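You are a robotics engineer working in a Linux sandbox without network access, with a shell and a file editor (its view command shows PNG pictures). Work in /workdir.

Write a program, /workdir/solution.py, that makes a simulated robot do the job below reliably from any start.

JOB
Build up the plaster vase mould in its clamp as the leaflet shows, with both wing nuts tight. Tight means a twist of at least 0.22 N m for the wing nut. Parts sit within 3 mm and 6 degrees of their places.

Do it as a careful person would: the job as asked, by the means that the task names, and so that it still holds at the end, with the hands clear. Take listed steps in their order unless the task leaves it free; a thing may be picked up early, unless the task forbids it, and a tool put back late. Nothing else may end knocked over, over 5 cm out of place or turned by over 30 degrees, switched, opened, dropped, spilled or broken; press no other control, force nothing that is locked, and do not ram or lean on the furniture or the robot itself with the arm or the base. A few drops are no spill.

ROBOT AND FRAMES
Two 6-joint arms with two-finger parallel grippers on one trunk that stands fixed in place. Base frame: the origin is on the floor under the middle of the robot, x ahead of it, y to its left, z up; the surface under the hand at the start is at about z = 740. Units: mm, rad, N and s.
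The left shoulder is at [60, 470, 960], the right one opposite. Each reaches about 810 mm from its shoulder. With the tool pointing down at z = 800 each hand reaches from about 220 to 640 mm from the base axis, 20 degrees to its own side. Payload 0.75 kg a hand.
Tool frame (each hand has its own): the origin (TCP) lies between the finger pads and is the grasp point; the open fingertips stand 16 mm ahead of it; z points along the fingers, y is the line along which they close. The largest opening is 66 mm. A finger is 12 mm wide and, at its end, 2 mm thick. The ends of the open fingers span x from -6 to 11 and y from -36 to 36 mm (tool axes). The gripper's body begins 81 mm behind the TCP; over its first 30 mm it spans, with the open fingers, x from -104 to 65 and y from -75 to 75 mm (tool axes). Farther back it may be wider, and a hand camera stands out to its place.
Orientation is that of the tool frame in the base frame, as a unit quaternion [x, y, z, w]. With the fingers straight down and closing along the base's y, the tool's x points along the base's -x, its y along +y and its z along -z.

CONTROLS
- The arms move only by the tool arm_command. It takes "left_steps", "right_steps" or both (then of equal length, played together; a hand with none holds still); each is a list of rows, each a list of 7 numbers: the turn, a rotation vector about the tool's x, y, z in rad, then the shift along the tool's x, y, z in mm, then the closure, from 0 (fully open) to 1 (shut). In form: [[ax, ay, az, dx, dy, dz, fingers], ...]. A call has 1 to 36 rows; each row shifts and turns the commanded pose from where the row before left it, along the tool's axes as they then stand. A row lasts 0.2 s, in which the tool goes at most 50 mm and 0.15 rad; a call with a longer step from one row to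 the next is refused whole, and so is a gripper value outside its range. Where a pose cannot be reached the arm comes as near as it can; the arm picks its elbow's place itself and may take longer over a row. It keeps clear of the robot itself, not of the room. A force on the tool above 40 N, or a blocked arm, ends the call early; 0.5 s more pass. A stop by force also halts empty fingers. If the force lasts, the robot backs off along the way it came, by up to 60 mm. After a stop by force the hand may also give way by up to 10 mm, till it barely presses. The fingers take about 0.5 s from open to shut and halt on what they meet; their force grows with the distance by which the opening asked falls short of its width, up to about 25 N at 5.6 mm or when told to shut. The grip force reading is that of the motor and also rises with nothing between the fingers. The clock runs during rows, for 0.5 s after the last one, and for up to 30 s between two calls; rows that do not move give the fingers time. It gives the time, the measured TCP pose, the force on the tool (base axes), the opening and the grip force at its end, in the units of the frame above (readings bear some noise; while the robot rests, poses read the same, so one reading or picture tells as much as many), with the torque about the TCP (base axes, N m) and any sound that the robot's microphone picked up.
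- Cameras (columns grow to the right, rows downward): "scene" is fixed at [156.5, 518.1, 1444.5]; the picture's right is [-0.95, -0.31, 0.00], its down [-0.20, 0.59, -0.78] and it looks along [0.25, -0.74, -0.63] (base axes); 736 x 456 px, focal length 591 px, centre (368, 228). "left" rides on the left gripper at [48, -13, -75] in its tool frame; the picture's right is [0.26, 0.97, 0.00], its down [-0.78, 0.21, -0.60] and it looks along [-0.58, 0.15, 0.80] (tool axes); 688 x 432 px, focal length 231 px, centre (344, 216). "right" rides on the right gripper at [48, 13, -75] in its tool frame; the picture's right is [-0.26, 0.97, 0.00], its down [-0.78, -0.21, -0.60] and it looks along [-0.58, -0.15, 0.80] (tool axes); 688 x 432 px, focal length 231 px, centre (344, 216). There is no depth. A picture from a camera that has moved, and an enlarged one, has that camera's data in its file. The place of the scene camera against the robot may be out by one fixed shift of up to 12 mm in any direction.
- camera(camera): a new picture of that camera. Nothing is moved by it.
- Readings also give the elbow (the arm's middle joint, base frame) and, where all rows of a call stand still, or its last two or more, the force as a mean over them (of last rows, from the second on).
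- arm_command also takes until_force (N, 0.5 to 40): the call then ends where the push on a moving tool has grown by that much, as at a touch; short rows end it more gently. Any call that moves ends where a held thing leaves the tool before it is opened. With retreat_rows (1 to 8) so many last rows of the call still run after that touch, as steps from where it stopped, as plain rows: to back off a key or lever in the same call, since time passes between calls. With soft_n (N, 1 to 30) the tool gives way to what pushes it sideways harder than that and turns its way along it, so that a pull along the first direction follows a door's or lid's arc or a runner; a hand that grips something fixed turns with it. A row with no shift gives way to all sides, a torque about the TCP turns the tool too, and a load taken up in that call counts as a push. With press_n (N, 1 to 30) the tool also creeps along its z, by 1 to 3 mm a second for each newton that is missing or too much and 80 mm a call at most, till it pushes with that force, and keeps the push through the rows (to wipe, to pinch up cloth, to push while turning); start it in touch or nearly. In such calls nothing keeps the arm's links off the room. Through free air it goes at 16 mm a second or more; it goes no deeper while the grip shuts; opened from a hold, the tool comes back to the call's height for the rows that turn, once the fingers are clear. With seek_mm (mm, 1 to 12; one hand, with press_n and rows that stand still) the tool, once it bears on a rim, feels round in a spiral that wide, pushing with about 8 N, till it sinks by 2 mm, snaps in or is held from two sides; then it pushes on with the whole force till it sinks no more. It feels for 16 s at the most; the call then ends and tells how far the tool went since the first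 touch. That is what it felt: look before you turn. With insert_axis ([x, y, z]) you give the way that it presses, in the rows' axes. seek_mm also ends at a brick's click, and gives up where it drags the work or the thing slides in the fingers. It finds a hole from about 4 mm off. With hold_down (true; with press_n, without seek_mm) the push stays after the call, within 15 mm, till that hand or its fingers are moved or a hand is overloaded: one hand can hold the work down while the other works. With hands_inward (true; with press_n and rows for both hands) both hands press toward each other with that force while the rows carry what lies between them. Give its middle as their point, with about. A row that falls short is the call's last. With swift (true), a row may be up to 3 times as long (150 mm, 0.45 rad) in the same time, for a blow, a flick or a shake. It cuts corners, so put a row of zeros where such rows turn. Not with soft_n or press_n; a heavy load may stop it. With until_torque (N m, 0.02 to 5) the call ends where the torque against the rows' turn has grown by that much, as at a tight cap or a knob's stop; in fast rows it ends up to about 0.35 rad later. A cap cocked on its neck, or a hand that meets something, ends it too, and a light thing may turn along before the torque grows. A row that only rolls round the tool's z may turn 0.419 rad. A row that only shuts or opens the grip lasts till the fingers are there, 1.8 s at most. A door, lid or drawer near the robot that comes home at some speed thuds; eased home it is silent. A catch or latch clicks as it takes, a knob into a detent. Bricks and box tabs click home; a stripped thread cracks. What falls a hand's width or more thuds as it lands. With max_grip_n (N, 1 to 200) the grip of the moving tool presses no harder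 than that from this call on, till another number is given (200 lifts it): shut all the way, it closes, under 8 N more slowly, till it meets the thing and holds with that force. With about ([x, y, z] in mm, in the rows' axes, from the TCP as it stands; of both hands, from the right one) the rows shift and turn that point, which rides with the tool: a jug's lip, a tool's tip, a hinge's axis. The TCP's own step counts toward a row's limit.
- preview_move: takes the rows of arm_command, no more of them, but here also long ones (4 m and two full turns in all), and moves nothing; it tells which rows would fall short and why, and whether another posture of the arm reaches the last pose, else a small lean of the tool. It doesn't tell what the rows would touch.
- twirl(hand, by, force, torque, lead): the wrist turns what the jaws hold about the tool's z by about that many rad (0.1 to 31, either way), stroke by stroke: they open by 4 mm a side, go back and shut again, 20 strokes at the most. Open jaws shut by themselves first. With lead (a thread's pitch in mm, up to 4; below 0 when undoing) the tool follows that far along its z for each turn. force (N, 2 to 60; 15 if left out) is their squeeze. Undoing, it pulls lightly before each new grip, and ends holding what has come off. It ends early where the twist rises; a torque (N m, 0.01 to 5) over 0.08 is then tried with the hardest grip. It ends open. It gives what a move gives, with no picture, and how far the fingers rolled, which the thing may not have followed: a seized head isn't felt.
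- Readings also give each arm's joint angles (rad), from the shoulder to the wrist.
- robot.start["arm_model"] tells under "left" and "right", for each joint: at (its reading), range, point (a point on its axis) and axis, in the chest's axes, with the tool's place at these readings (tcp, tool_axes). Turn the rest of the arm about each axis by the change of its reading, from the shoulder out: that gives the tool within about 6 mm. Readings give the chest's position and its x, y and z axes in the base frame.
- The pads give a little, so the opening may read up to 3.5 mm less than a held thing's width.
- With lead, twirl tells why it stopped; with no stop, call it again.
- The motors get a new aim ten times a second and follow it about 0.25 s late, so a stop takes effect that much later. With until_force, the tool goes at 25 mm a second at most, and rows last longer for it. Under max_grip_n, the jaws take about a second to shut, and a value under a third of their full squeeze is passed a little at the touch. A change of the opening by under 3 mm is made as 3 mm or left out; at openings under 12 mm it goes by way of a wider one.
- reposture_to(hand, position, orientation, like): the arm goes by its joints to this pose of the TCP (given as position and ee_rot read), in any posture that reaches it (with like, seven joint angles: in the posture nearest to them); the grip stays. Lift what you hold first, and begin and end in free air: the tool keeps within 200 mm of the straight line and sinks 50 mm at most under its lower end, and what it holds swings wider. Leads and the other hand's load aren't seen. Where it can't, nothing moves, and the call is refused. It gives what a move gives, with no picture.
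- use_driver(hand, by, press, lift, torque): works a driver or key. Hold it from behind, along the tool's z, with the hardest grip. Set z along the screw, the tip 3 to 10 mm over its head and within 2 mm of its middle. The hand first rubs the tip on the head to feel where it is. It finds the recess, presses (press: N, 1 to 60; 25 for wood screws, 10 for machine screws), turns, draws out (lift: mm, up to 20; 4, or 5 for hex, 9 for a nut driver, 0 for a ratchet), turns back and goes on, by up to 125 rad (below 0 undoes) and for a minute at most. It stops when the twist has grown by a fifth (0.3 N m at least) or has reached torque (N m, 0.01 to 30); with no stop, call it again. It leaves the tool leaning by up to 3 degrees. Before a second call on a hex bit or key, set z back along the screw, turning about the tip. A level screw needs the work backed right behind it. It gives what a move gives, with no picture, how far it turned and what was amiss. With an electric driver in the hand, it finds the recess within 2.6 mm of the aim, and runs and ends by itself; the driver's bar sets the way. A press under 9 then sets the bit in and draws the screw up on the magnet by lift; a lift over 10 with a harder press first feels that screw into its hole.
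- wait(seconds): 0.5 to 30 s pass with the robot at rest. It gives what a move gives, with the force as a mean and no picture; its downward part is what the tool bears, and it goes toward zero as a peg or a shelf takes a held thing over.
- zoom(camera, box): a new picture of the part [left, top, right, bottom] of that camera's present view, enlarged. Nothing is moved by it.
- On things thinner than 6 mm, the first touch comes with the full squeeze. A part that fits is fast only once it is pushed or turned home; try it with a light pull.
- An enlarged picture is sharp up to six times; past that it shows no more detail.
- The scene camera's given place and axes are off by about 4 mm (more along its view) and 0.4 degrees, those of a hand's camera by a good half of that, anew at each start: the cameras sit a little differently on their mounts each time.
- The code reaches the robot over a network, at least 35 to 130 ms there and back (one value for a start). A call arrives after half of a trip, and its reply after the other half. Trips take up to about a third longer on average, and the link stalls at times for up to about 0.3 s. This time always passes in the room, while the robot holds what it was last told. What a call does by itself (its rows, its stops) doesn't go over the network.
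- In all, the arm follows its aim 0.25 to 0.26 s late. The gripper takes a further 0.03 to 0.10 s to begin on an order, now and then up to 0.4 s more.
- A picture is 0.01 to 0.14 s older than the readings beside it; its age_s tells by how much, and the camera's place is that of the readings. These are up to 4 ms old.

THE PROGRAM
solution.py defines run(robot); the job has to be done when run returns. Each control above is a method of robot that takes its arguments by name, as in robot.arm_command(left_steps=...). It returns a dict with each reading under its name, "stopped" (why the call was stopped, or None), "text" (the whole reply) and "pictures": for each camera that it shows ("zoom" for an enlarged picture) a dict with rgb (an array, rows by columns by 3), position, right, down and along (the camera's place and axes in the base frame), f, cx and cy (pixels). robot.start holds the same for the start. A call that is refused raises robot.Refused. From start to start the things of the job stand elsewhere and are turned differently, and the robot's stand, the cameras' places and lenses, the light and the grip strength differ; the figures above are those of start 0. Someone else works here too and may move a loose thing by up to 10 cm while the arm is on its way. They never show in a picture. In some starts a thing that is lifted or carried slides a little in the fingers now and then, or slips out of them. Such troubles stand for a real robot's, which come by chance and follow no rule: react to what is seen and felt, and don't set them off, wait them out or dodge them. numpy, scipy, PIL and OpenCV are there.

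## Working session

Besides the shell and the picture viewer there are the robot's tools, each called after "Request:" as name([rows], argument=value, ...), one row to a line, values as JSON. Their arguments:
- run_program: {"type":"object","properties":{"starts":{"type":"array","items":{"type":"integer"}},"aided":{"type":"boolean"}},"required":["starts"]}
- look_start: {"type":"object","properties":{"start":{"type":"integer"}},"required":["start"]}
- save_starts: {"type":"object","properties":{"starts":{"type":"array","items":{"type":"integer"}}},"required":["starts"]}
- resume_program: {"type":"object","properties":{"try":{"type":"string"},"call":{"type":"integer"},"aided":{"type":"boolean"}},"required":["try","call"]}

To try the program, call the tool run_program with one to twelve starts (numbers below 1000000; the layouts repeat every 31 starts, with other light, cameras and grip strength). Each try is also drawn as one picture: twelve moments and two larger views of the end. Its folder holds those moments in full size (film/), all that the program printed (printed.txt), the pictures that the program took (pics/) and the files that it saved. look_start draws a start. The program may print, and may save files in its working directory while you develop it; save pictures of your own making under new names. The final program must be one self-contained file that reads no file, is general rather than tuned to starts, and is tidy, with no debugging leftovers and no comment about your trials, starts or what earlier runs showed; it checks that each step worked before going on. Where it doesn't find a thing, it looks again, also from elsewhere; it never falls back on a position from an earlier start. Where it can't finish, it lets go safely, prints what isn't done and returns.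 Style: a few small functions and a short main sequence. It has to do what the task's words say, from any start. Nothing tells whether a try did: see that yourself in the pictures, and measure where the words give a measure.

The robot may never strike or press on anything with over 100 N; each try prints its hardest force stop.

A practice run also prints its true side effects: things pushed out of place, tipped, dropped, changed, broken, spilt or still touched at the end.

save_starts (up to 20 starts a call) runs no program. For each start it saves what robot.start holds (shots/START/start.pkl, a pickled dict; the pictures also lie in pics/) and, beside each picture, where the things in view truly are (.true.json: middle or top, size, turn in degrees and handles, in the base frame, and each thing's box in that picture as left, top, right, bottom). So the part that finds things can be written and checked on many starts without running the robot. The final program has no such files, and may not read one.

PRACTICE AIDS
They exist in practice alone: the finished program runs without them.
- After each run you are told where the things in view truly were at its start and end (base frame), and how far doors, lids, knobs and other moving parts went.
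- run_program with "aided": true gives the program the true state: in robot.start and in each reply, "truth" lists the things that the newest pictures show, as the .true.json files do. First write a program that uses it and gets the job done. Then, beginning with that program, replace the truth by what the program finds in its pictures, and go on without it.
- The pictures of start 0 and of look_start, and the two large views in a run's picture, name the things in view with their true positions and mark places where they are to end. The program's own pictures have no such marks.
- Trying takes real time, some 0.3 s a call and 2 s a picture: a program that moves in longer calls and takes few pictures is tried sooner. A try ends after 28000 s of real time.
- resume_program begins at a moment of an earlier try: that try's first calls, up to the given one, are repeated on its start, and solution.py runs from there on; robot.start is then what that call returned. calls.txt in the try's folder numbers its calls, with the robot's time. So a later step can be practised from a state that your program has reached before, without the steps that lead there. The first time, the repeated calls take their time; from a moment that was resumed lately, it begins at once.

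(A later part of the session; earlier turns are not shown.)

```bash
cd /workdir && ls && wc -l src/* && cat build.sh && cat src/s1_geom.py src/s2_shapes.py
```

```text
bak
build.sh
dev
pics
runs
shots
solution.py
src
start0
   86 src/s1_geom.py
  207 src/s2_shapes.py
  167 src/s3_arm.py
  110 src/s4_vision.py
  130 src/s5_world.py
   90 src/s6_search.py
  263 src/s7_plan.py
  312 src/s8_skills.py
   47 src/s9_main.py
 1412 total
#!/bin/bash
cd /workdir; cat src/s[0-9]*.py "$@" > solution.py; python3 -c "import ast;ast.parse(open('solution.py').read())"; python3 -m pyflakes solution.py 2>/dev/null | head; wc -l solution.py
"""Builds the plaster vase mould in its clamp and tightens both wing nuts.

Every part has a small edge model. The hand cameras fit these models, and one
filter keeps both the parts' poses and each arm's true kinematics up to date.
Units: mm and rad. Poses are 4 x 4 matrices, or stacks of them.
"""
import collections
import functools
import itertools

import cv2
import numpy as np
from numpy.linalg import inv, norm
from scipy.spatial import ConvexHull
from scipy.spatial.transform import Rotation

TABLE = 740.0
OPEN = 66.0
TIPS = np.array([3.0, 0, 12])
ROD_X, ROD_TOP = 82.0, 162.0
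X, Y, Z = 0, 1, 2
PI = np.pi
DEG = PI / 180


class Trouble(Exception):
    """A step did not work."""


# ------------------------------------------------------------------ poses

def shift(x=0.0, y=0.0, z=0.0):
    p = np.stack(np.broadcast_arrays(x, y, z), -1)
    T = np.tile(np.eye(4), p.shape[:-1] + (1, 1))
    T[..., :3, 3] = p
    return T


def turn(axis, angle):
    T = np.tile(np.eye(4), np.shape(angle) + (1, 1))
    i, j = (axis + 1) % 3, (axis + 2) % 3
    T[..., i, i] = T[..., j, j] = np.cos(angle)
    T[..., j, i] = np.sin(angle)
    T[..., i, j] = -T[..., j, i]
    return T


def pose(v):
    """Pose from a shift and a rotation vector."""
    v = np.array(v, float)
    T = shift(v[..., 0], v[..., 1], v[..., 2])
    T[..., :3, :3] = Rotation.from_rotvec(v[..., 3:]).as_matrix()
    return T


def vector(T):
    """Shift and rotation vector of a pose."""
    return np.concatenate([T[..., :3, 3], Rotation.from_matrix(T[..., :3, :3]).as_rotvec()], -1)


def nudge(T, v):
    """T shifted, and turned about its own origin, along the outer axes."""
    D = pose(v)
    out = D @ T
    out[..., :3, 3] = T[..., :3, 3] + D[..., :3, 3]
    return out


def apply(T, points):
    return points @ np.swapaxes(T[..., :3, :3], -1, -2) + T[..., None, :3, 3]


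def line(A, B, step=5.0):
    """Poses along the straight way from A to B, without A."""
    v = np.r_[B[:3, 3] - A[:3, 3], vector(B @ inv(A))[3:]]
    n = int(max(norm(v[:3]), 150 * norm(v[3:])) / step) + 1
    return nudge(A, np.arange(1, n + 1)[:, None] / n * v)


def heading(T):
    return np.arctan2(T[..., 1, 0], T[..., 0, 0])


def wrap(angle, period=2 * PI):
    return (angle + period / 2) % period - period / 2


# ----------------------------------------------------------------- shapes

def rect(x0, x1, y0, y1, z):
    return np.array([[x0, y0, z], [x1, y0, z], [x1, y1, z], [x0, y1, z]], float)


def box(a, b, z):
    return rect(-a, a, -b, b, z)


def ring(r, z, x=0, y=0, n=24):
    a = np.arange(n) * 2 * PI / n
    return np.c_[x + r * np.cos(a), y + r * np.sin(a), np.full(n, z)]


def sample(a, b, step):
    """Points along the segments from a to b, and the segment that each lies on."""
    counts = np.maximum(1, np.round(norm(b - a, axis=1) / step)).astype(int)
    i = np.repeat(np.arange(len(a)), counts)
    t = np.concatenate([(np.arange(c) + .5) / c for c in counts])
    return a[i] + t[:, None] * (b - a)[i], i


class Shape:
    """Edges for the cameras to match, and convex solids that hide and obstruct."""

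    def __init__(self, colour=None, top=np.inf):
        self.colour, self.top = colour, top
        self.edges, self.solids, self.corners, self.wires = [], [], [], []

    def outline(self, points, facing=(0, 0, 1), closed=True):
        """Edges drawn on a face."""
        points = np.array(points, float)
        pairs = list(zip(points, np.roll(points, -1, 0)))
        self.edges += [(a, b, facing, facing, True) for a, b in (pairs if closed else pairs[:-1])]

    def block(self, low, high, edges="", solid=True, hole=False):
        """The solid between two rings. edges names its Low, High and Side edges that show;
        a small letter stands for those that show only in outline."""
        middle = (low.mean(0) + high.mean(0)) / 2
        sides = np.cross(np.roll(low, -1, 0) - low, high - low)
        sides *= np.sign(((low - middle) * sides).sum(1))[:, None] * (-1 if hole else 1)
        up = np.tile(high.mean(0) - middle, (len(low), 1))
        kinds = {"l": (low, np.roll(low, -1, 0), sides, -up), "h": (high, np.roll(high, -1, 0), sides, up),
                 "s": (low, high, sides, np.roll(sides, 1, 0))}
        for letter in edges:
            self.edges += [(*edge, letter.isupper()) for edge in zip(*kinds[letter.lower()])]
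        if solid and not hole:
            corners = np.vstack([low, high])
            planes = np.unique(ConvexHull(corners).equations.round(4), axis=0)
            self.solids.append((planes, corners.min(0), corners.max(0)))
            self.corners.append(corners)
            self.wires += [sample(a, b, 7)[0] for a, b, _, _ in kinds.values()] + [corners]

    def done(self, step=2.0):
        self.wire = np.vstack(self.wires)
        self.low, self.high = self.wire.min(0), self.wire.max(0)
        self.middle = (self.low + self.high) / 2
        self.radius = norm(self.wire - self.middle, axis=1).max()
        if self.edges:
            a, b, one, other, sharp = (np.array(column) for column in zip(*self.edges))
            points, i = sample(a, b, step)
            mixed = np.argsort(np.arange(len(i)) * .618034 % 1)
            i, self.points, self.step = i[mixed], points[mixed], step
            self.along = ((b - a) / norm(b - a, axis=1)[:, None])[i]
            self.faces, self.sharp = np.array([one[i], other[i]], float), sharp[i]
        return self

    def facing(self, eye, which=slice(None)):
        """Which edge points are turned towards an eye, or each of several."""
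        one, other = (eye @ F.T > (F * self.points[which]).sum(1) for F in self.faces[:, which])
        return (one != other) | (one & self.sharp[which])

    def hides(self, points, eye, grow=-.15):
        hidden = np.zeros(len(points), bool)
        for planes, _, _ in self.solids:
            a, b = (p @ planes[:, :3].T + planes[:, 3] - grow for p in (points, eye))
            t = a / np.where(a == b, 1e-9, a - b)
            enter = np.where(a > 0, np.where(b > 0, 2, t), 0).max(1)
            hidden |= enter < np.where((a <= 0) & (b > 0), t, 1).min(1)
        return hidden

    def gaps(self, points, limit):
        """For each row of points, about its least distance from the solids, if under limit."""
        gaps = np.full(len(points), float(limit))
        rows, columns = np.nonzero(((points > self.low - limit) & (points < self.high + limit)).all(-1))
        points = points[rows, columns]
        for planes, low, high in self.solids:
            near = ((points > low - limit) & (points < high + limit)).all(-1)
            np.minimum.at(gaps, rows[near], (points[near] @ planes[:, :3].T + planes[:, 3]).max(1))
        return gaps


def clamp_shape():
    s = Shape("wood", top=18)
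    s.block(box(104.1, 61.7, 0), box(104.1, 61.7, 17.5), "LHS")
    s.block(box(66.9, 51, 17.5), box(66.9, 51, 25.6), "LHS")
    s.outline(box(58.8, 43, 25.6))
    for x in (-ROD_X, ROD_X):
        s.block(ring(3.8, 24, x, n=12), ring(3.8, 132, x, n=12), "s")
        s.block(ring(3.7, 139, x, n=12), ring(3.7, ROD_TOP - .7, x, n=12), "hs")
        for z in (17.5, 132):
            s.block(ring(7.4, z, x, n=6), ring(7.4, z + 6.6, x, n=6), "LHs")
        for y in (-49.1, 49.1):
            s.outline(ring(3.8, 18.5, 92.2 * np.sign(x), y, 12))
    return s.done()


def foot_shape():
    s = Shape("plaster", top=18)
    s.block(box(56, 40, 0), box(56, 40, 17.4), "LS")
    s.block(ring(18, 17.4), ring(18, 27.1), "LHs")
    for side in (-1, 1):
        s.block(rect(side * 44.7, side * 56, -40, 40, 17.4), rect(side * 45.7, side * 56, -40, 40, 24.4), "HS")
        s.outline([[-44.7, side * 40, 17.4], [44.7, side * 40, 17.4]], closed=False)
    return s.done()


def half_shape():
    s = Shape("plaster")
    levels = [(44, 40, 0), (44, 40, 44.4), (41.1, 37.2, 44.4), (41.1, 37.2, 61.5), (39.2, 35.2, 80)]
    for low, high, edges in ((0, 1, "LS"), (2, 3, "S"), (3, 4, "S")):
        s.block(*(rect(-x, x, 0, y, z) for x, y, z in (levels[low], levels[high])), edges, solid=low == 0)
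    for side in (-1, 1):
        s.block(rect(side * 15, side * 40.5, 0, 36.6, 44), rect(side * 15, side * 39.2, 0, 35.2, 80))
    s.block(rect(-15, 15, 15, 36.6, 44), rect(-15, 15, 15, 35.2, 80))
    s.outline(rect(-44, 44, 0, 40, 44.4)[[1, 2, 3, 0]], closed=False)
    s.outline([*rect(-39.2, 39.2, 0, 35.2, 80)[[1, 2, 3, 0]], [-36.5, 0, 80], [-32.5, 4, 80], [-28.5, 0, 80],
               *ring(15.3, 79)[12::-1], [28.8, 0, 80], [32.5, -3.7, 80], [36.2, 0, 80]])
    s.outline([[32.5, -3.7, 0], [32.5, -3.7, 80]], (0, -1, 0), closed=False)
    return s.done()


def band_shape():
    s = Shape("blue")
    s.block(box(45.6, 41.5, 0), box(45.6, 41.5, 16), "lhs", solid=False)
    s.block(box(42.5, 38.4, 0), box(42.5, 38.4, 16), "lh", hole=True)
    for side in (-1, 1):
        for wall in ((-45.6, 45.6, side * 38.4, side * 41.5), (side * 42.5, side * 45.6, -41.5, 41.5)):
            s.block(rect(*wall, 0), rect(*wall, 16))
        s.block(*(rect(-5.75, 5.75, side * 40.5, side * 61, z) for z in (0, 16)), "lhs")
    return s.done()


def collar_shape():
    s = Shape("plaster")
    s.block(ring(27.05, 4.5, n=36), ring(27.05, 29, n=36), "LHs")
    s.block(ring(14.5, 0), ring(14.5, 4.5), "ls")
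    s.outline(ring(19, 29))
    return s.done()


def bar_shape():
    s = Shape("wood")
    s.block(box(100, 23, 0), box(100, 23, 14), "LHS")
    for r, x in ((5, -ROD_X), (14, 0), (5, ROD_X)):
        s.outline(ring(r, 14, x))
        s.outline(ring(r, 0, x), (0, 0, -1))
    return s.done()


def nut_shape():
    s = Shape("brass")
    s.block(ring(8.45, 0), ring(8.45, 11), "lhs")
    s.outline(ring(4.3, 11, n=12))
    s.outline(ring(4.3, 0, n=12), (0, 0, -1))
    wing = (7.5, 3), (17.3, 8.3), (19.1, 18.1), (17.6, 20.6), (12.3, 20.3), (7.25, 11.6)
    for side in (-1, 1):
        s.block(*(np.array([[side * x, y, z] for x, z in wing]) for y in (-1.8, 1.8)), "lhs")
    return s.done(1.0)


@functools.lru_cache(64)
def finger_shape(opening):
    """The fingers in their tool frame."""
    s = Shape()
    levels = [(-1.7, 8, 0, 1.8, 16.44), (-16.1, 16.1, 4, 19.9, -24), (-23.5, 19, 4.5, 25, -36),
              (-29, 28, 5.5, 26.5, -46), (-29, 28, 5.5, 26.5, -56), (-20, 20, 3, 26.5, -76)]
    for side in (-1, 1):
        rings = [rect(x0, x1, side * (opening / 2 + y0), side * (opening / 2 + y1), z) for x0, x1, y0, y1, z in levels]
        for k in range(len(rings) - 1):
            s.block(rings[k], rings[k + 1], "" if k else "ls")
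    return s.done(1.0)


def body_shape():
    """The gripper's body, its camera and the wrist in the tool frame, with a margin."""
    s = Shape()
    for x0, x1, y, z0, z1 in ((-28, 33, 79, -77, -105), (-48, 48, 45, -97, -245),
                              (-110, -45, 27, -93, -155), (40, 71, 33, -65, -112)):
        s.block(rect(x0, x1, -y, y, z0), rect(x0, x1, -y, y, z1))
    return s.done()


@functools.lru_cache(4)
def fence_shape(back):
    """Room kept free round the work, measured from the clamp along the base's axes: the leaflets
    from back onwards, the other tools on the left and the slab roller on the right."""
    s = Shape()
    s.block(rect(back, 400, -265, 165, 0), rect(back + 135, 400, -265, 165, 270))
    s.block(rect(260, 400, 165, 600, 0), rect(165, 400, 165, 600, 275))
    for *ground, height in ((-110, 260, 320, 600, 35), (36, 74, 361, 399, 190),
                            (39, 74, -700, -266, 102), (60, 400, -700, -360, 140)):
        s.block(rect(*ground, 0), rect(*ground, height))
    s.wires = s.corners
    return s.done()
```

```bash
cd /workdir && cat src/s3_arm.py src/s4_vision.py
```

```text
# ------------------------------------------------------------------- arms

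class Arm:
    """One arm: its kinematics, what is known of their errors, and its motion."""

    SPREAD = np.r_[[.05] * 6, [.05] * 4, [4] * 3, [.008] * 3, 1.8, 1.8, 4, [.005] * 3, [1] * 3, [.004] * 3]
    ZERO, FLEX, BASE, MOUNT, DRIFT = slice(0, 6), slice(6, 10), slice(10, 16), slice(16, 22), slice(22, 28)

    def __init__(self, robot, side):
        self.robot, self.side, self.sign, self.view = robot, side, 1 if side == "left" else -1, None
        start, model = robot.start, robot.start["arm_model"][side]
        shoulder, elbow, wrist = np.array(model["point"])[[1, 3, 5]]
        self.base = shift(*(shoulder + start["chest position"]))
        self.links = norm(elbow - shoulder), norm(wrist - elbow), norm(model["tcp"] - wrist)
        self.error = np.zeros(len(self.SPREAD))
        self.read(start)
        joints = [0, 1, 3, 4, 5, 6]
        zero = (self.q - np.array(start[side + "_joint angles"])[joints]) * [0, 1, 1, 0, 0, 0]
        self.low, self.high = np.array(model["range"])[joints].T + zero + [[.07], [-.07]]
        self.low[[2, 4]] = .22, .3
        self.aim, self.closure, self.held, self.grasp = self.q.copy(), 0.0, None, None
        self.sag, self.way = np.array([0, -.008, 0, 0, 0, 0]), np.zeros(6)
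        self.play = np.array([.003, .019, .005, .004, .004, .003])
        self.lens = inv(self.forward(self.q)) @ camera_pose(start["pictures"][side])

    def frames(self, q):
        """Frames of the shoulder, elbow, forearm, wrist and tool at joint angles q."""
        q = np.moveaxis(q, -1, 0)
        shoulder = self.base @ turn(Z, q[0]) @ turn(Y, q[1])
        elbow = shoulder @ shift(z=self.links[0]) @ turn(Y, q[2])
        forearm = elbow @ shift(z=self.links[1]) @ turn(Z, q[3])
        wrist = forearm @ turn(Y, q[4])
        return shoulder, elbow, forearm, wrist, wrist @ turn(Z, q[5]) @ shift(z=self.links[2])

    def forward(self, q):
        return self.frames(q)[-1]

    def inverse(self, T):
        a, b, hand = self.links
        x, y, z = np.moveaxis(T[..., :3, 3] - hand * T[..., :3, 2] - self.base[:3, 3], -1, 0)
        bend = np.arccos(np.clip((x * x + y * y + z * z - a * a - b * b) / (2 * a * b), -1, 1))
        pan = np.arctan2(y, x)
        lift = np.arctan2(np.hypot(x, y), z) - np.arctan2(b * np.sin(bend), a + b * np.cos(bend))
        W = turn(Y, -lift - bend) @ turn(Z, -pan) @ T
        return np.stack([pan, lift, bend, np.arctan2(W[..., 1, 2], W[..., 0, 2]),
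                         np.arccos(np.clip(W[..., 2, 2], -1, 1)), np.arctan2(W[..., 2, 1], -W[..., 2, 0])], -1)

    def slack(self, q, error):
        """How far the joints truly stand from their readings: wrong zeros and bending under weight."""
        frames = self.frames(q)
        weight = frames[-1][..., :3, 3] - 120 * frames[-1][..., :3, 2]
        lever = [(np.cross(weight - F[..., :3, 3], [0, 0, -1]) * F[..., :3, axis]).sum(-1)
                 for F, axis in zip(frames, (Y, Y, Z, Y))]
        out = error[..., self.ZERO] + 0 * q
        out[..., 1:5] += error[..., self.FLEX] * np.stack(lever, -1) / 500
        return out

    def footing(self, error):
        return self.base @ pose(error[..., self.BASE]) @ inv(self.base)

    def tool(self, q=None, error=None):
        """True pose of the tool at readings q."""
        q, error = self.q if q is None else q, self.error if error is None else error
        return self.footing(error) @ self.forward(q + self.slack(q, error)) @ pose(error[..., self.DRIFT])

    def joints(self, T):
        """Readings at which the tool truly stands at T, and whether the arm can go there."""
        true = self.inverse(inv(self.footing(self.error)) @ T @ inv(pose(self.error[self.DRIFT])))
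        q = true - self.slack(true - self.slack(true, self.error), self.error)
        return q, ((q > self.low) & (q < self.high)).all(-1) & (true[..., 2] > .1)

    def read(self, reply):
        T = shift(*reply[self.side + "_position"])
        T[:3, :3] = Rotation.from_quat(reply[self.side + "_ee_rot"]).as_matrix()
        self.reply, self.q = reply, self.inverse(T)
        self.width, self.twist = reply[self.side + "_gripper_width"], -T[:3, 2] @ reply[self.side + "_ft_torque"]

    def rows(self, aim):
        """Rows that take the joints' aim to a new one."""
        limit = .4 if np.allclose(aim[:5], self.aim[:5], atol=1e-9) else .14
        for count in itertools.count(2):
            T = self.forward(np.linspace(self.aim, aim, count))
            steps = vector(inv(T[:-1]) @ T[1:]).round(7)
            if norm(steps[:, :3], axis=1).max() < 45 and norm(steps[:, 3:], axis=1).max() < limit:
                self.aim = np.array(aim)
                return [[*v[3:], *v[:3], self.closure] for v in steps.tolist()]

    def send(self, aims, **options):
        """Plays joint aims as rows. Returns why it was stopped, or None."""
        rows = [row for aim in aims for row in self.rows(aim)]
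        for i in range(0, len(rows), 36):
            self.read(self.robot.arm_command(**{self.side + "_steps": rows[i:i + 36]}, **options))
            if self.reply["stopped"]:
                self.aim = self.q.copy()
                return self.reply["stopped"]
        if "out of reach" in self.reply["text"]:
            self.aim = self.q + self.sag + self.play * self.way
        return None

    def follow(self, path, touching=False, **options):
        """Drives the joints along a path, aiming past it by their friction and sag."""
        aims = []
        for step, q in zip(np.diff([self.q, *path], axis=0), path):
            self.way = np.clip(self.way + step / .002, -1, 1)
            aims.append(q + self.sag + self.play * self.way)
        stopped = self.send([*aims, aims[-1]], **options)
        if stopped and not options:
            raise Trouble(f"the {self.side} arm was stopped: {stopped}")
        if not stopped and not touching:
            self.sag += .6 * (self.aim - self.q - self.sag - self.play * self.way).clip(-.02, .02)
        return stopped

    def move(self, *poses, step=8.0, **options):
        """Goes straight from pose to pose."""
        poses = [self.tool(), *poses]
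        path, possible = self.joints(np.concatenate([line(A, B, step) for A, B in zip(poses, poses[1:])]))
        if abs(np.diff([self.q, *path], axis=0)).max() > 1 or not np.isfinite(path).all():
            raise Trouble(f"the {self.side} arm cannot go straight there")
        return self.follow(np.clip(path, self.low - [.03, .03, .1, .03, .1, .03], self.high + .03), **options)

    def offset(self, T, point, q=None):
        """The shift of a point of the tool, and the turn, that would bring the tool to T."""
        now = self.tool(q)
        return np.concatenate([(apply(T, point[None]) - apply(now, point[None]))[..., 0, :],
                               vector(T @ inv(now))[..., 3:]], -1)

    def trim(self, T, point, within, tries=8):
        """Corrects the pose until each part of its offset lies within the given bounds.
        The joints move by jerks, so the finer ones do most of it."""
        jerk = np.array([.003, .006, .013, .006, .009, .005])
        for _ in range(tries):
            miss = self.offset(T, point) / within
            if abs(miss).max() < 1:
                return True
            J = (miss - self.offset(T, point, self.q + 1e-4 * np.eye(6)) / within).T / 1e-4
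            choices = []
            for used in itertools.product((0, 1), repeat=6):
                K = J * used
                step = np.linalg.solve(K.T @ K + 200 * np.eye(6), K.T @ miss)
                left = ((miss - K @ step) ** 2).sum() + ((K * jerk) ** 2).sum() / 12 + 200 * step @ step
                choices.append((left, used, step))
            step = min(choices[1:])[2]
            step *= min(1, .04 / abs(step).max())
            way = np.where(abs(step) > 1e-6, np.sign(step), self.way)
            aim = self.aim + step + self.play * (way - self.way)
            self.way = way
            if self.send([aim, aim]):
                raise Trouble(f"the {self.side} arm was stopped: {self.reply['stopped']}")
        return abs(self.offset(T, point) / within).max() < 1

    def roll(self, by, **options):
        """Turns the last joint alone, slowly. Returns why it was stopped, or None."""
        turns = np.linspace(0, by, int(abs(by) / .13) + 2)[1:]
        self.way[5] = np.sign(by)
        return self.send(self.aim + np.outer([*turns, by], np.eye(6)[5]), **options)

    def grip(self, opening, force=200):
        self.closure = float(np.clip(1 - opening / OPEN, 0, 1))
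        self.send([self.aim] * 3, max_grip_n=force)


def camera_pose(picture):
    T = shift(*picture["position"])
    T[:3, :3] = Rotation.from_matrix(np.transpose([picture[k] for k in ("right", "down", "along")])).as_matrix()
    return T


# ----------------------------------------------------------------- vision

class View:
    """One picture, prepared for matching edges."""

    def __init__(self, picture):
        self.f, self.centre = picture["f"], np.array([picture["cx"], picture["cy"]]) - .5
        self.rgb = cv2.GaussianBlur(np.asarray(picture["rgb"], np.float32), (0, 0), .7) + 4
        self.image = 16 * np.sqrt(self.rgb)
        self.size = np.array(self.rgb.shape[1::-1])
        smooth = cv2.GaussianBlur(self.image, (0, 0), .8).clip(0, 255).astype(np.uint8)
        gx, gy = (cv2.Sobel(smooth, cv2.CV_32F, *d) for d in ((1, 0), (0, 1)))
        slope = np.arctan2(2 * (gx * gy).sum(2), (gx * gx - gy * gy).sum(2)) / 2 + PI / 2
        edge = cv2.Canny(smooth, 16, 28, L2gradient=True) > 0
        self.distance = np.array([cv2.distanceTransform(
            np.uint8(~(edge & (abs(wrap(slope - k * PI / 8, PI)) < .3))), cv2.DIST_L2, 3) for k in range(8)])

    def project(self, points):
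        return self.f * points[..., :2] / np.maximum(points[..., 2:], 1) + self.centre

    def inside(self, pixels):
        return ((pixels > 3) & (pixels < self.size - 4)).all(-1)

    def index(self, pixels):
        return tuple(np.moveaxis(np.clip(pixels + .5, 0, self.size - 1).astype(int), -1, 0)[::-1])

    def trace(self, shape, M, which):
        """Pixels of some edge points of a shape at camera poses M, and the edges' directions there."""
        pixels = self.project(apply(M, shape.points[which]))
        return pixels, self.project(apply(M, shape.points[which] + shape.along[which])) - pixels

    def closeness(self, shape, M, which, blur):
        """For each pose and edge point: from 0 to 1, how near an edge of the same direction lies."""
        pixels, along = self.trace(shape, M, which)
        slope = np.round(np.arctan2(along[..., 1], along[..., 0]) * 8 / PI).astype(int) % 8
        return self.inside(pixels) / (1 + (self.distance[(slope, *self.index(pixels))] / blur) ** 2)

    def match(self, shape, M, which, reach):
        """For each edge point: how many pixels off the nearest clear edge lies, how clear it is,
        and how that offset changes as the shape moves."""
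        pixels, along = self.trace(shape, M, which)
        spacing = norm(along, axis=1) + 1e-9
        along /= spacing[:, None]
        normal = along[:, ::-1] * [1, -1]
        k = np.arange(-reach - 1.5, reach + 1.6, .5)
        across = pixels[:, None] + k[:, None] * normal[:, None]
        profile = sum(cv2.remap(self.image, np.float32(across + s * along[:, None]), None, cv2.INTER_LINEAR,
                                borderMode=cv2.BORDER_REPLICATE) for s in (-1.5, 0, 1.5)) / 3
        step = norm(profile[:, 2:] - profile[:, :-2], axis=2) / 3 ** .5
        before, here, after, k = step[:, :-2], step[:, 1:-1], step[:, 2:], k[2:-2]
        merit = (here >= after) * (here > before) * (here > 2) * np.sqrt(np.minimum(here, 25))
        merit = merit * np.exp(-.5 * (k / (.6 * reach)) ** 2)
        best = np.arange(len(pixels)), merit.argmax(1)
        a, b, c = before[best], here[best], after[best]
        offset = k[best[1]] + .5 * np.clip(.5 * (a - c) / np.minimum(a - 2 * b + c, -1e-6), -1, 1)
        weight = (merit[best] > 0) * np.sqrt(np.minimum(b, 12) / 12) * np.minimum(1, spacing * shape.step / 4)
        P = apply(M, shape.points[which])
        pull = np.c_[normal, -(normal * P[:, :2]).sum(1) / P[:, 2]] * self.f / P[:, 2:] @ M[:3, :3]
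        return offset, weight, np.c_[pull, np.cross(shape.points[which], pull)]


def visible(view, shape, M, blockers):
    """Edge points of a shape that the picture shows. blockers are (shape, camera pose, margin)."""
    points = apply(M, shape.points)
    which = np.flatnonzero(shape.facing(inv(M)[:3, 3]) & (points[:, 2] > 20) & view.inside(view.project(points)))
    for other, N, margin in [(shape, M, -.15), *blockers]:
        back = inv(N)
        which = which[~other.hides(apply(back, points[which]), back[:3, 3], margin)]
    return which


def climb(view, shape, M, root, which):
    """Coarse search among the poses M @ pose(root @ u), with u of unit spread. Returns the best u."""
    random, best = np.random.default_rng(0), np.zeros((1, 6))
    pixels = view.trace(shape, M @ pose(np.vstack([np.zeros(6), root.T])), which[:60])[0]
    spread = np.sqrt(((pixels[1:] - pixels[0]) ** 2).sum((0, 2)).mean())
    width = 1.0
    while spread * width > 1.5:
        count = int(np.clip(150 * spread * width, 300, 4000))
        u = np.vstack([best, best[random.integers(len(best), size=count)] + width * random.normal(size=(count, 6))])
        score = view.closeness(shape, M @ pose(u @ root.T), which[:120], 1 + spread * width / 5).mean(1)
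        best = u[np.argsort(.004 * (u * u).sum(1) - score)[:12]]
        width /= 2
    return best[0]


def fit(view, shape, M, covariance, blockers):
    """Fits a shape, thought to lie at camera pose M. Returns the information matrix and vector
    for its offset from M, the fitted pose and the share of its edges found; or None if out of sight."""
    which = visible(view, shape, M, blockers)
    if len(which) < 25:
        return None
    root = np.linalg.cholesky(covariance + 1e-12 * np.eye(6))
    u = climb(view, shape, M, root, which)
    for reach in (4, 3, 2.5, 2, 2):
        found = M @ pose(root @ u)
        if reach in (4, 2.5):
            which = visible(view, shape, found, blockers)
            if len(which) < 25:
                return None
        offset, weight, J = view.match(shape, found, which, reach)
        support = np.mean((weight > 0) & (abs(offset) < 1.2))
        weight = weight / (1 + (offset / (.35 * reach)) ** 2) ** 2 / .5 ** 2
        H = J.T * weight @ J
        b = J.T @ (weight * offset) + H @ root @ u
        u = np.linalg.solve(root.T @ H @ root + np.eye(6), root.T @ b)
    trust = inv(np.eye(6) + H * np.repeat([.15, .0015], 3) ** 2)
    return trust @ H, trust @ b, M @ pose(root @ u), support
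```

```bash
cd /workdir && cat src/s5_world.py src/s6_search.py
```

```text
# ------------------------------------------------------------------ world

LYING = shift(z=8.45) @ turn(X, PI / 2)
NUT_RESTS = [LYING, np.eye(4), LYING @ turn(Z, .36), LYING @ turn(Z, -.36),
             shift(y=-11) @ turn(X, .6) @ shift(y=11) @ LYING]


class Thing:
    """A part. Its pose is in the base frame, or in its holder's tool frame; None while it is lost.
    rests are the ways it can lie on the table; until it is disturbed it lies in the first."""

    def __init__(self, name, shape, rests=(np.eye(4),), wobble=.2):
        self.name, self.shape, self.rests, self.wobble = name, shape, rests, wobble
        self.pose = self.holder = self.slot = None
        self.support, self.placed, self.disturbed = 0.0, False, False

    def on_table(self, spread):
        """Spread of its pose where it lies loose."""
        tilt = self.wobble if self.disturbed else .2
        return [spread, spread, max(.2, tilt / 15), tilt, tilt, spread + tilt]


class World:
    """What is known of the arms and the things, with one covariance for all of it."""

    def __init__(self, robot):
        self.robot = robot
        self.arms = [Arm(robot, side) for side in ("right", "left")]
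        self.clamp, self.foot = Thing("clamp", clamp_shape()), Thing("foot piece", foot_shape())
        self.halves = [Thing("mould half", half_shape()) for _ in range(2)]
        self.band, self.collar = Thing("band", band_shape()), Thing("collar", collar_shape())
        self.bar = Thing("bar", bar_shape())
        self.nuts = [Thing("wing nut", nut_shape(), NUT_RESTS, 12) for _ in range(2)]
        self.things = [self.clamp, self.bar, self.band, self.foot, *self.halves, self.collar, *self.nuts]
        self.fingers = Thing("fingers", None)
        start = 0
        for item in [*self.arms, *self.things, self.fingers]:
            item.slot = np.arange(start, start + (len(Arm.SPREAD) if item in self.arms else 6))
            start += len(item.slot)
        self.covariance = np.diag(np.r_[Arm.SPREAD, Arm.SPREAD, np.zeros(start - 2 * len(Arm.SPREAD))] ** 2)
        self.back = 136
        self.last = {arm: arm.tool() for arm in self.arms}

    def put(self, thing, T, spread, holder=None):
        """Takes a thing to be at T, give or take spread (mm along, degrees about the outer axes)."""
        thing.pose, thing.holder = T, holder
        self.covariance[thing.slot, :] = self.covariance[:, thing.slot] = 0
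        self.loosen(thing, spread)

    def loosen(self, thing, spread):
        """Allows for a thing having moved; one that is held turns about the fingertips."""
        root = np.diag(np.array(spread) * np.repeat([1, DEG], 3))
        if thing.holder:
            root[3:, :3] = np.cross(root[3:, 3:], thing.pose[:3, 3] - TIPS)
        self.covariance[np.ix_(thing.slot, thing.slot)] += root.T @ root

    def where(self, thing):
        return thing.holder.tool() @ thing.pose if thing.holder else thing.pose

    def camera(self, arm):
        return arm.tool() @ arm.lens @ pose(arm.error[Arm.MOUNT])

    def other(self, arm):
        return self.arms[arm is self.arms[0]]

    def relative(self, arm, thing):
        """A thing's pose before an arm's camera, and how it changes with the filter's state."""
        slots = np.r_[self.arms[0].slot, self.arms[1].slot, thing.slot]
        steps = 1e-5 * np.eye(len(slots) + 1, len(slots), -1)
        error = {a: a.error + steps[:, a.slot] for a in self.arms}
        T = nudge(thing.pose, steps[:, -6:])
        if thing.holder:
            T = thing.holder.tool(error=error[thing.holder]) @ T
        M = inv(arm.tool(error=error[arm]) @ arm.lens @ pose(error[arm][:, Arm.MOUNT])) @ T
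        G = np.zeros((6, len(self.covariance)))
        G[:, slots] = vector(inv(M[0]) @ M[1:]).T / 1e-5
        return M[0], G

    def blockers(self, arm, but=None):
        back = inv(self.camera(arm))
        found = [(t.shape, back @ self.where(t), .5) for t in self.things if t.pose is not None and t is not but]
        hands = [a for a in self.arms if a.held or a is arm and but is not self.fingers]
        return [(finger_shape(a.width), back @ a.tool(), 1.5) for a in hands] + found

    def measure(self, arm, view, thing):
        """Fits one thing in a picture and, if it is there, learns from it. None if it is out of sight."""
        M, G = self.relative(arm, thing)
        result = fit(view, thing.shape, M, G @ self.covariance @ G.T, self.blockers(arm, thing))
        if result is None:
            return None
        H, b, _, thing.support = result
        if thing.support < .5:
            return False
        self.learn(G, H, b)
        return True

    def learn(self, G, H, b):
        P = self.covariance
        gain = P @ G.T @ inv(np.eye(6) + H @ G @ P @ G.T)
        P = P - gain @ H @ G @ P
        self.covariance, change = (P + P.T) / 2, gain @ b
        for other in self.arms:
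            other.error += change[other.slot]
        for other in self.things:
            if other.pose is not None:
                other.pose = nudge(other.pose, change[other.slot])

    def moved(self, arm):
        """Lets the local part of an arm's error fade with the way since its last picture."""
        v = vector(inv(self.last[arm]) @ arm.tool())
        keep, slot = np.exp(-.05 - (norm(v[:3]) + 150 * norm(v[3:])) / 200), arm.slot[Arm.DRIFT]
        arm.error[Arm.DRIFT] *= keep
        self.covariance[slot, :] *= keep
        self.covariance[:, slot] *= keep
        self.covariance[slot, slot] += (1 - keep ** 2) * Arm.SPREAD[Arm.DRIFT] ** 2
        self.last[arm] = arm.tool()

    def see(self, arm, view):
        """Measures all that should be in a picture. Returns for each thing whether it was there."""
        seen = {}
        if not arm.held:
            self.fingers.shape = finger_shape(arm.width)
            self.put(self.fingers, np.eye(4), [.1, .1, .1, .05, .05, .05], arm)
            seen[self.fingers] = self.measure(arm, view, self.fingers)
        for thing in self.things:
            if thing.pose is not None:
                seen[thing] = self.measure(arm, view, thing)
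        return seen


# ----------------------------------------------------------------- search

class Shot:
    """A picture with its camera's pose, split by colour for searching."""

    def __init__(self, world, arm, zone):
        view = self.view = arm.view
        self.back = inv(world.camera(arm))
        self.anchor = None if world.clamp.pose is None else self.back @ world.clamp.pose
        self.open = ~self.cover(finger_shape(arm.width), self.back @ arm.tool())
        table = view.project(apply(self.back, lattice(zone, 10, TABLE)))
        table = view.index(table[view.inside(table) & self.open[view.index(table)]])
        level = np.median(view.rgb[table], 0) if len(table[0]) else view.rgb.mean((0, 1))
        r, g, b = np.moveaxis(np.log(view.rgb / level), 2, 0)
        warm, green = r - b, g - (r + b) / 2
        self.colours = {"blue": warm < -.5, "wood": (abs(warm - .62) < .33) & (green < .13),
                        "brass": (warm > .5) & (green > .14), "plaster": (r + g + b > .6) & (abs(warm) < .22)}

    def cover(self, shape, M):
        mask = silhouette([self.view.project(apply(M, corners)) for corners in shape.corners], self.view.size[::-1])
        return cv2.dilate(mask, np.ones((5, 5))) > 0

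    def focus(self, world, colour):
        """Prepares a search for a colour, leaving out the known things that have it."""
        if self.anchor is not None:
            self.back = self.anchor @ inv(world.clamp.pose)
        self.free = self.open.copy()
        for thing in world.things:
            if thing.shape.colour == colour and thing.pose is not None and not thing.holder:
                self.free &= ~self.cover(thing.shape, self.back @ thing.pose)
        self.mask = self.colours[colour] & self.free
        self.near = cv2.dilate(np.uint8(self.mask), np.ones((7, 7))) > 0

    def votes(self, shape, T, count, blur):
        """For each pose: how many of some edge points find an edge of the right colour, and how many could."""
        M, which = self.back @ T, slice(count)
        eyes = -np.einsum("kji,kj->ki", M[:, :3, :3], M[:, :3, 3])
        pixels = self.view.project(apply(M, shape.points[which]))
        index = self.view.index(pixels)
        shown = shape.facing(eyes, which) & self.view.inside(pixels) & self.free[index]
        found = self.view.closeness(shape, M, which, blur) * (.4 + .6 * self.near[index])
        return np.array([(found * shown).sum(1), shown.sum(1)])


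def silhouette(solids, size):
    mask = np.zeros(size, np.uint8)
    for pixels in solids:
        cv2.fillConvexPoly(mask, cv2.convexHull(np.int32(pixels.clip(-9999, 9999).round())), 1)
    return mask


def lattice(zone, step, z):
    (x0, y0), (x1, y1) = zone
    x, y = np.mgrid[x0:x1:step, y0:y1:step]
    return np.c_[x.ravel(), y.ravel(), np.full(x.size, z)]


def likely_places(shape, rest, shots, zone):
    """Poses on the table at which the pictures show a patch of a thing's colour and outline."""
    centre, step = apply(rest, shape.middle[None])[0], np.clip(shape.radius / 10, 3, 7)
    points = lattice(zone, step, TABLE + min(apply(rest, shape.wire)[:, 2].max(), shape.top))
    coloured, shown = np.zeros((2, len(points)))
    for shot in shots:
        pixels = shot.view.project(apply(shot.back, points))
        inside, index = shot.view.inside(pixels), shot.view.index(pixels)
        coloured, shown = coloured + (inside & shot.mask[index]), shown + (inside & shot.free[index])
    share = (coloured / (shown + .3)).reshape(len(np.unique(points[:, 0])), -1)
    yaws = np.linspace(0, 2 * PI, int(max(24, shape.radius / 1.8)), endpoint=False)
    turned, n = turn(Z, yaws) @ shift(*-centre[:2]) @ rest, int(1.3 * shape.radius / step)
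    stamps = [silhouette([apply(T, c)[:, 1::-1] / step + n for c in shape.corners], (2 * n + 1,) * 2) for T in turned]
    match = np.array([cv2.filter2D(share, -1, s - s.mean(), borderType=cv2.BORDER_CONSTANT) for s in stamps])
    yaw, place = np.divmod(np.argsort(-match, None)[:6000], len(points))
    return shift(*points[place, :2].T, TABLE) @ turned[yaw]


def search(world, thing, shots, zone):
    """The pose on the table that explains the pictures best, and its score from 0 to 1."""
    shape, random = thing.shape, np.random.default_rng(0)
    for shot in shots:
        shot.focus(world, shape.colour)
    T = np.concatenate([likely_places(shape, rest, shots, zone) for rest in thing.rests[:None if thing.disturbed else 1]])
    for count, blur, keep, step in ((60, 3, 150, 3), (100, 2, 40, 1.5), (200, 1.5, 10, .8), (400, 1.2, 1, 0)):
        found, shown = sum(shot.votes(shape, T, count, blur) for shot in shots)
        score = found / (shown + .06 * count)
        best = np.argsort(-score)[:keep]
        steps = random.normal(size=(16 * len(best), 6)) * step * [1, 1, 0, 0, 0, 1.5 / shape.radius]
        T = np.concatenate([T[best], nudge(np.repeat(T[best], 16, 0), steps)])
    return T[0], score.max()
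```

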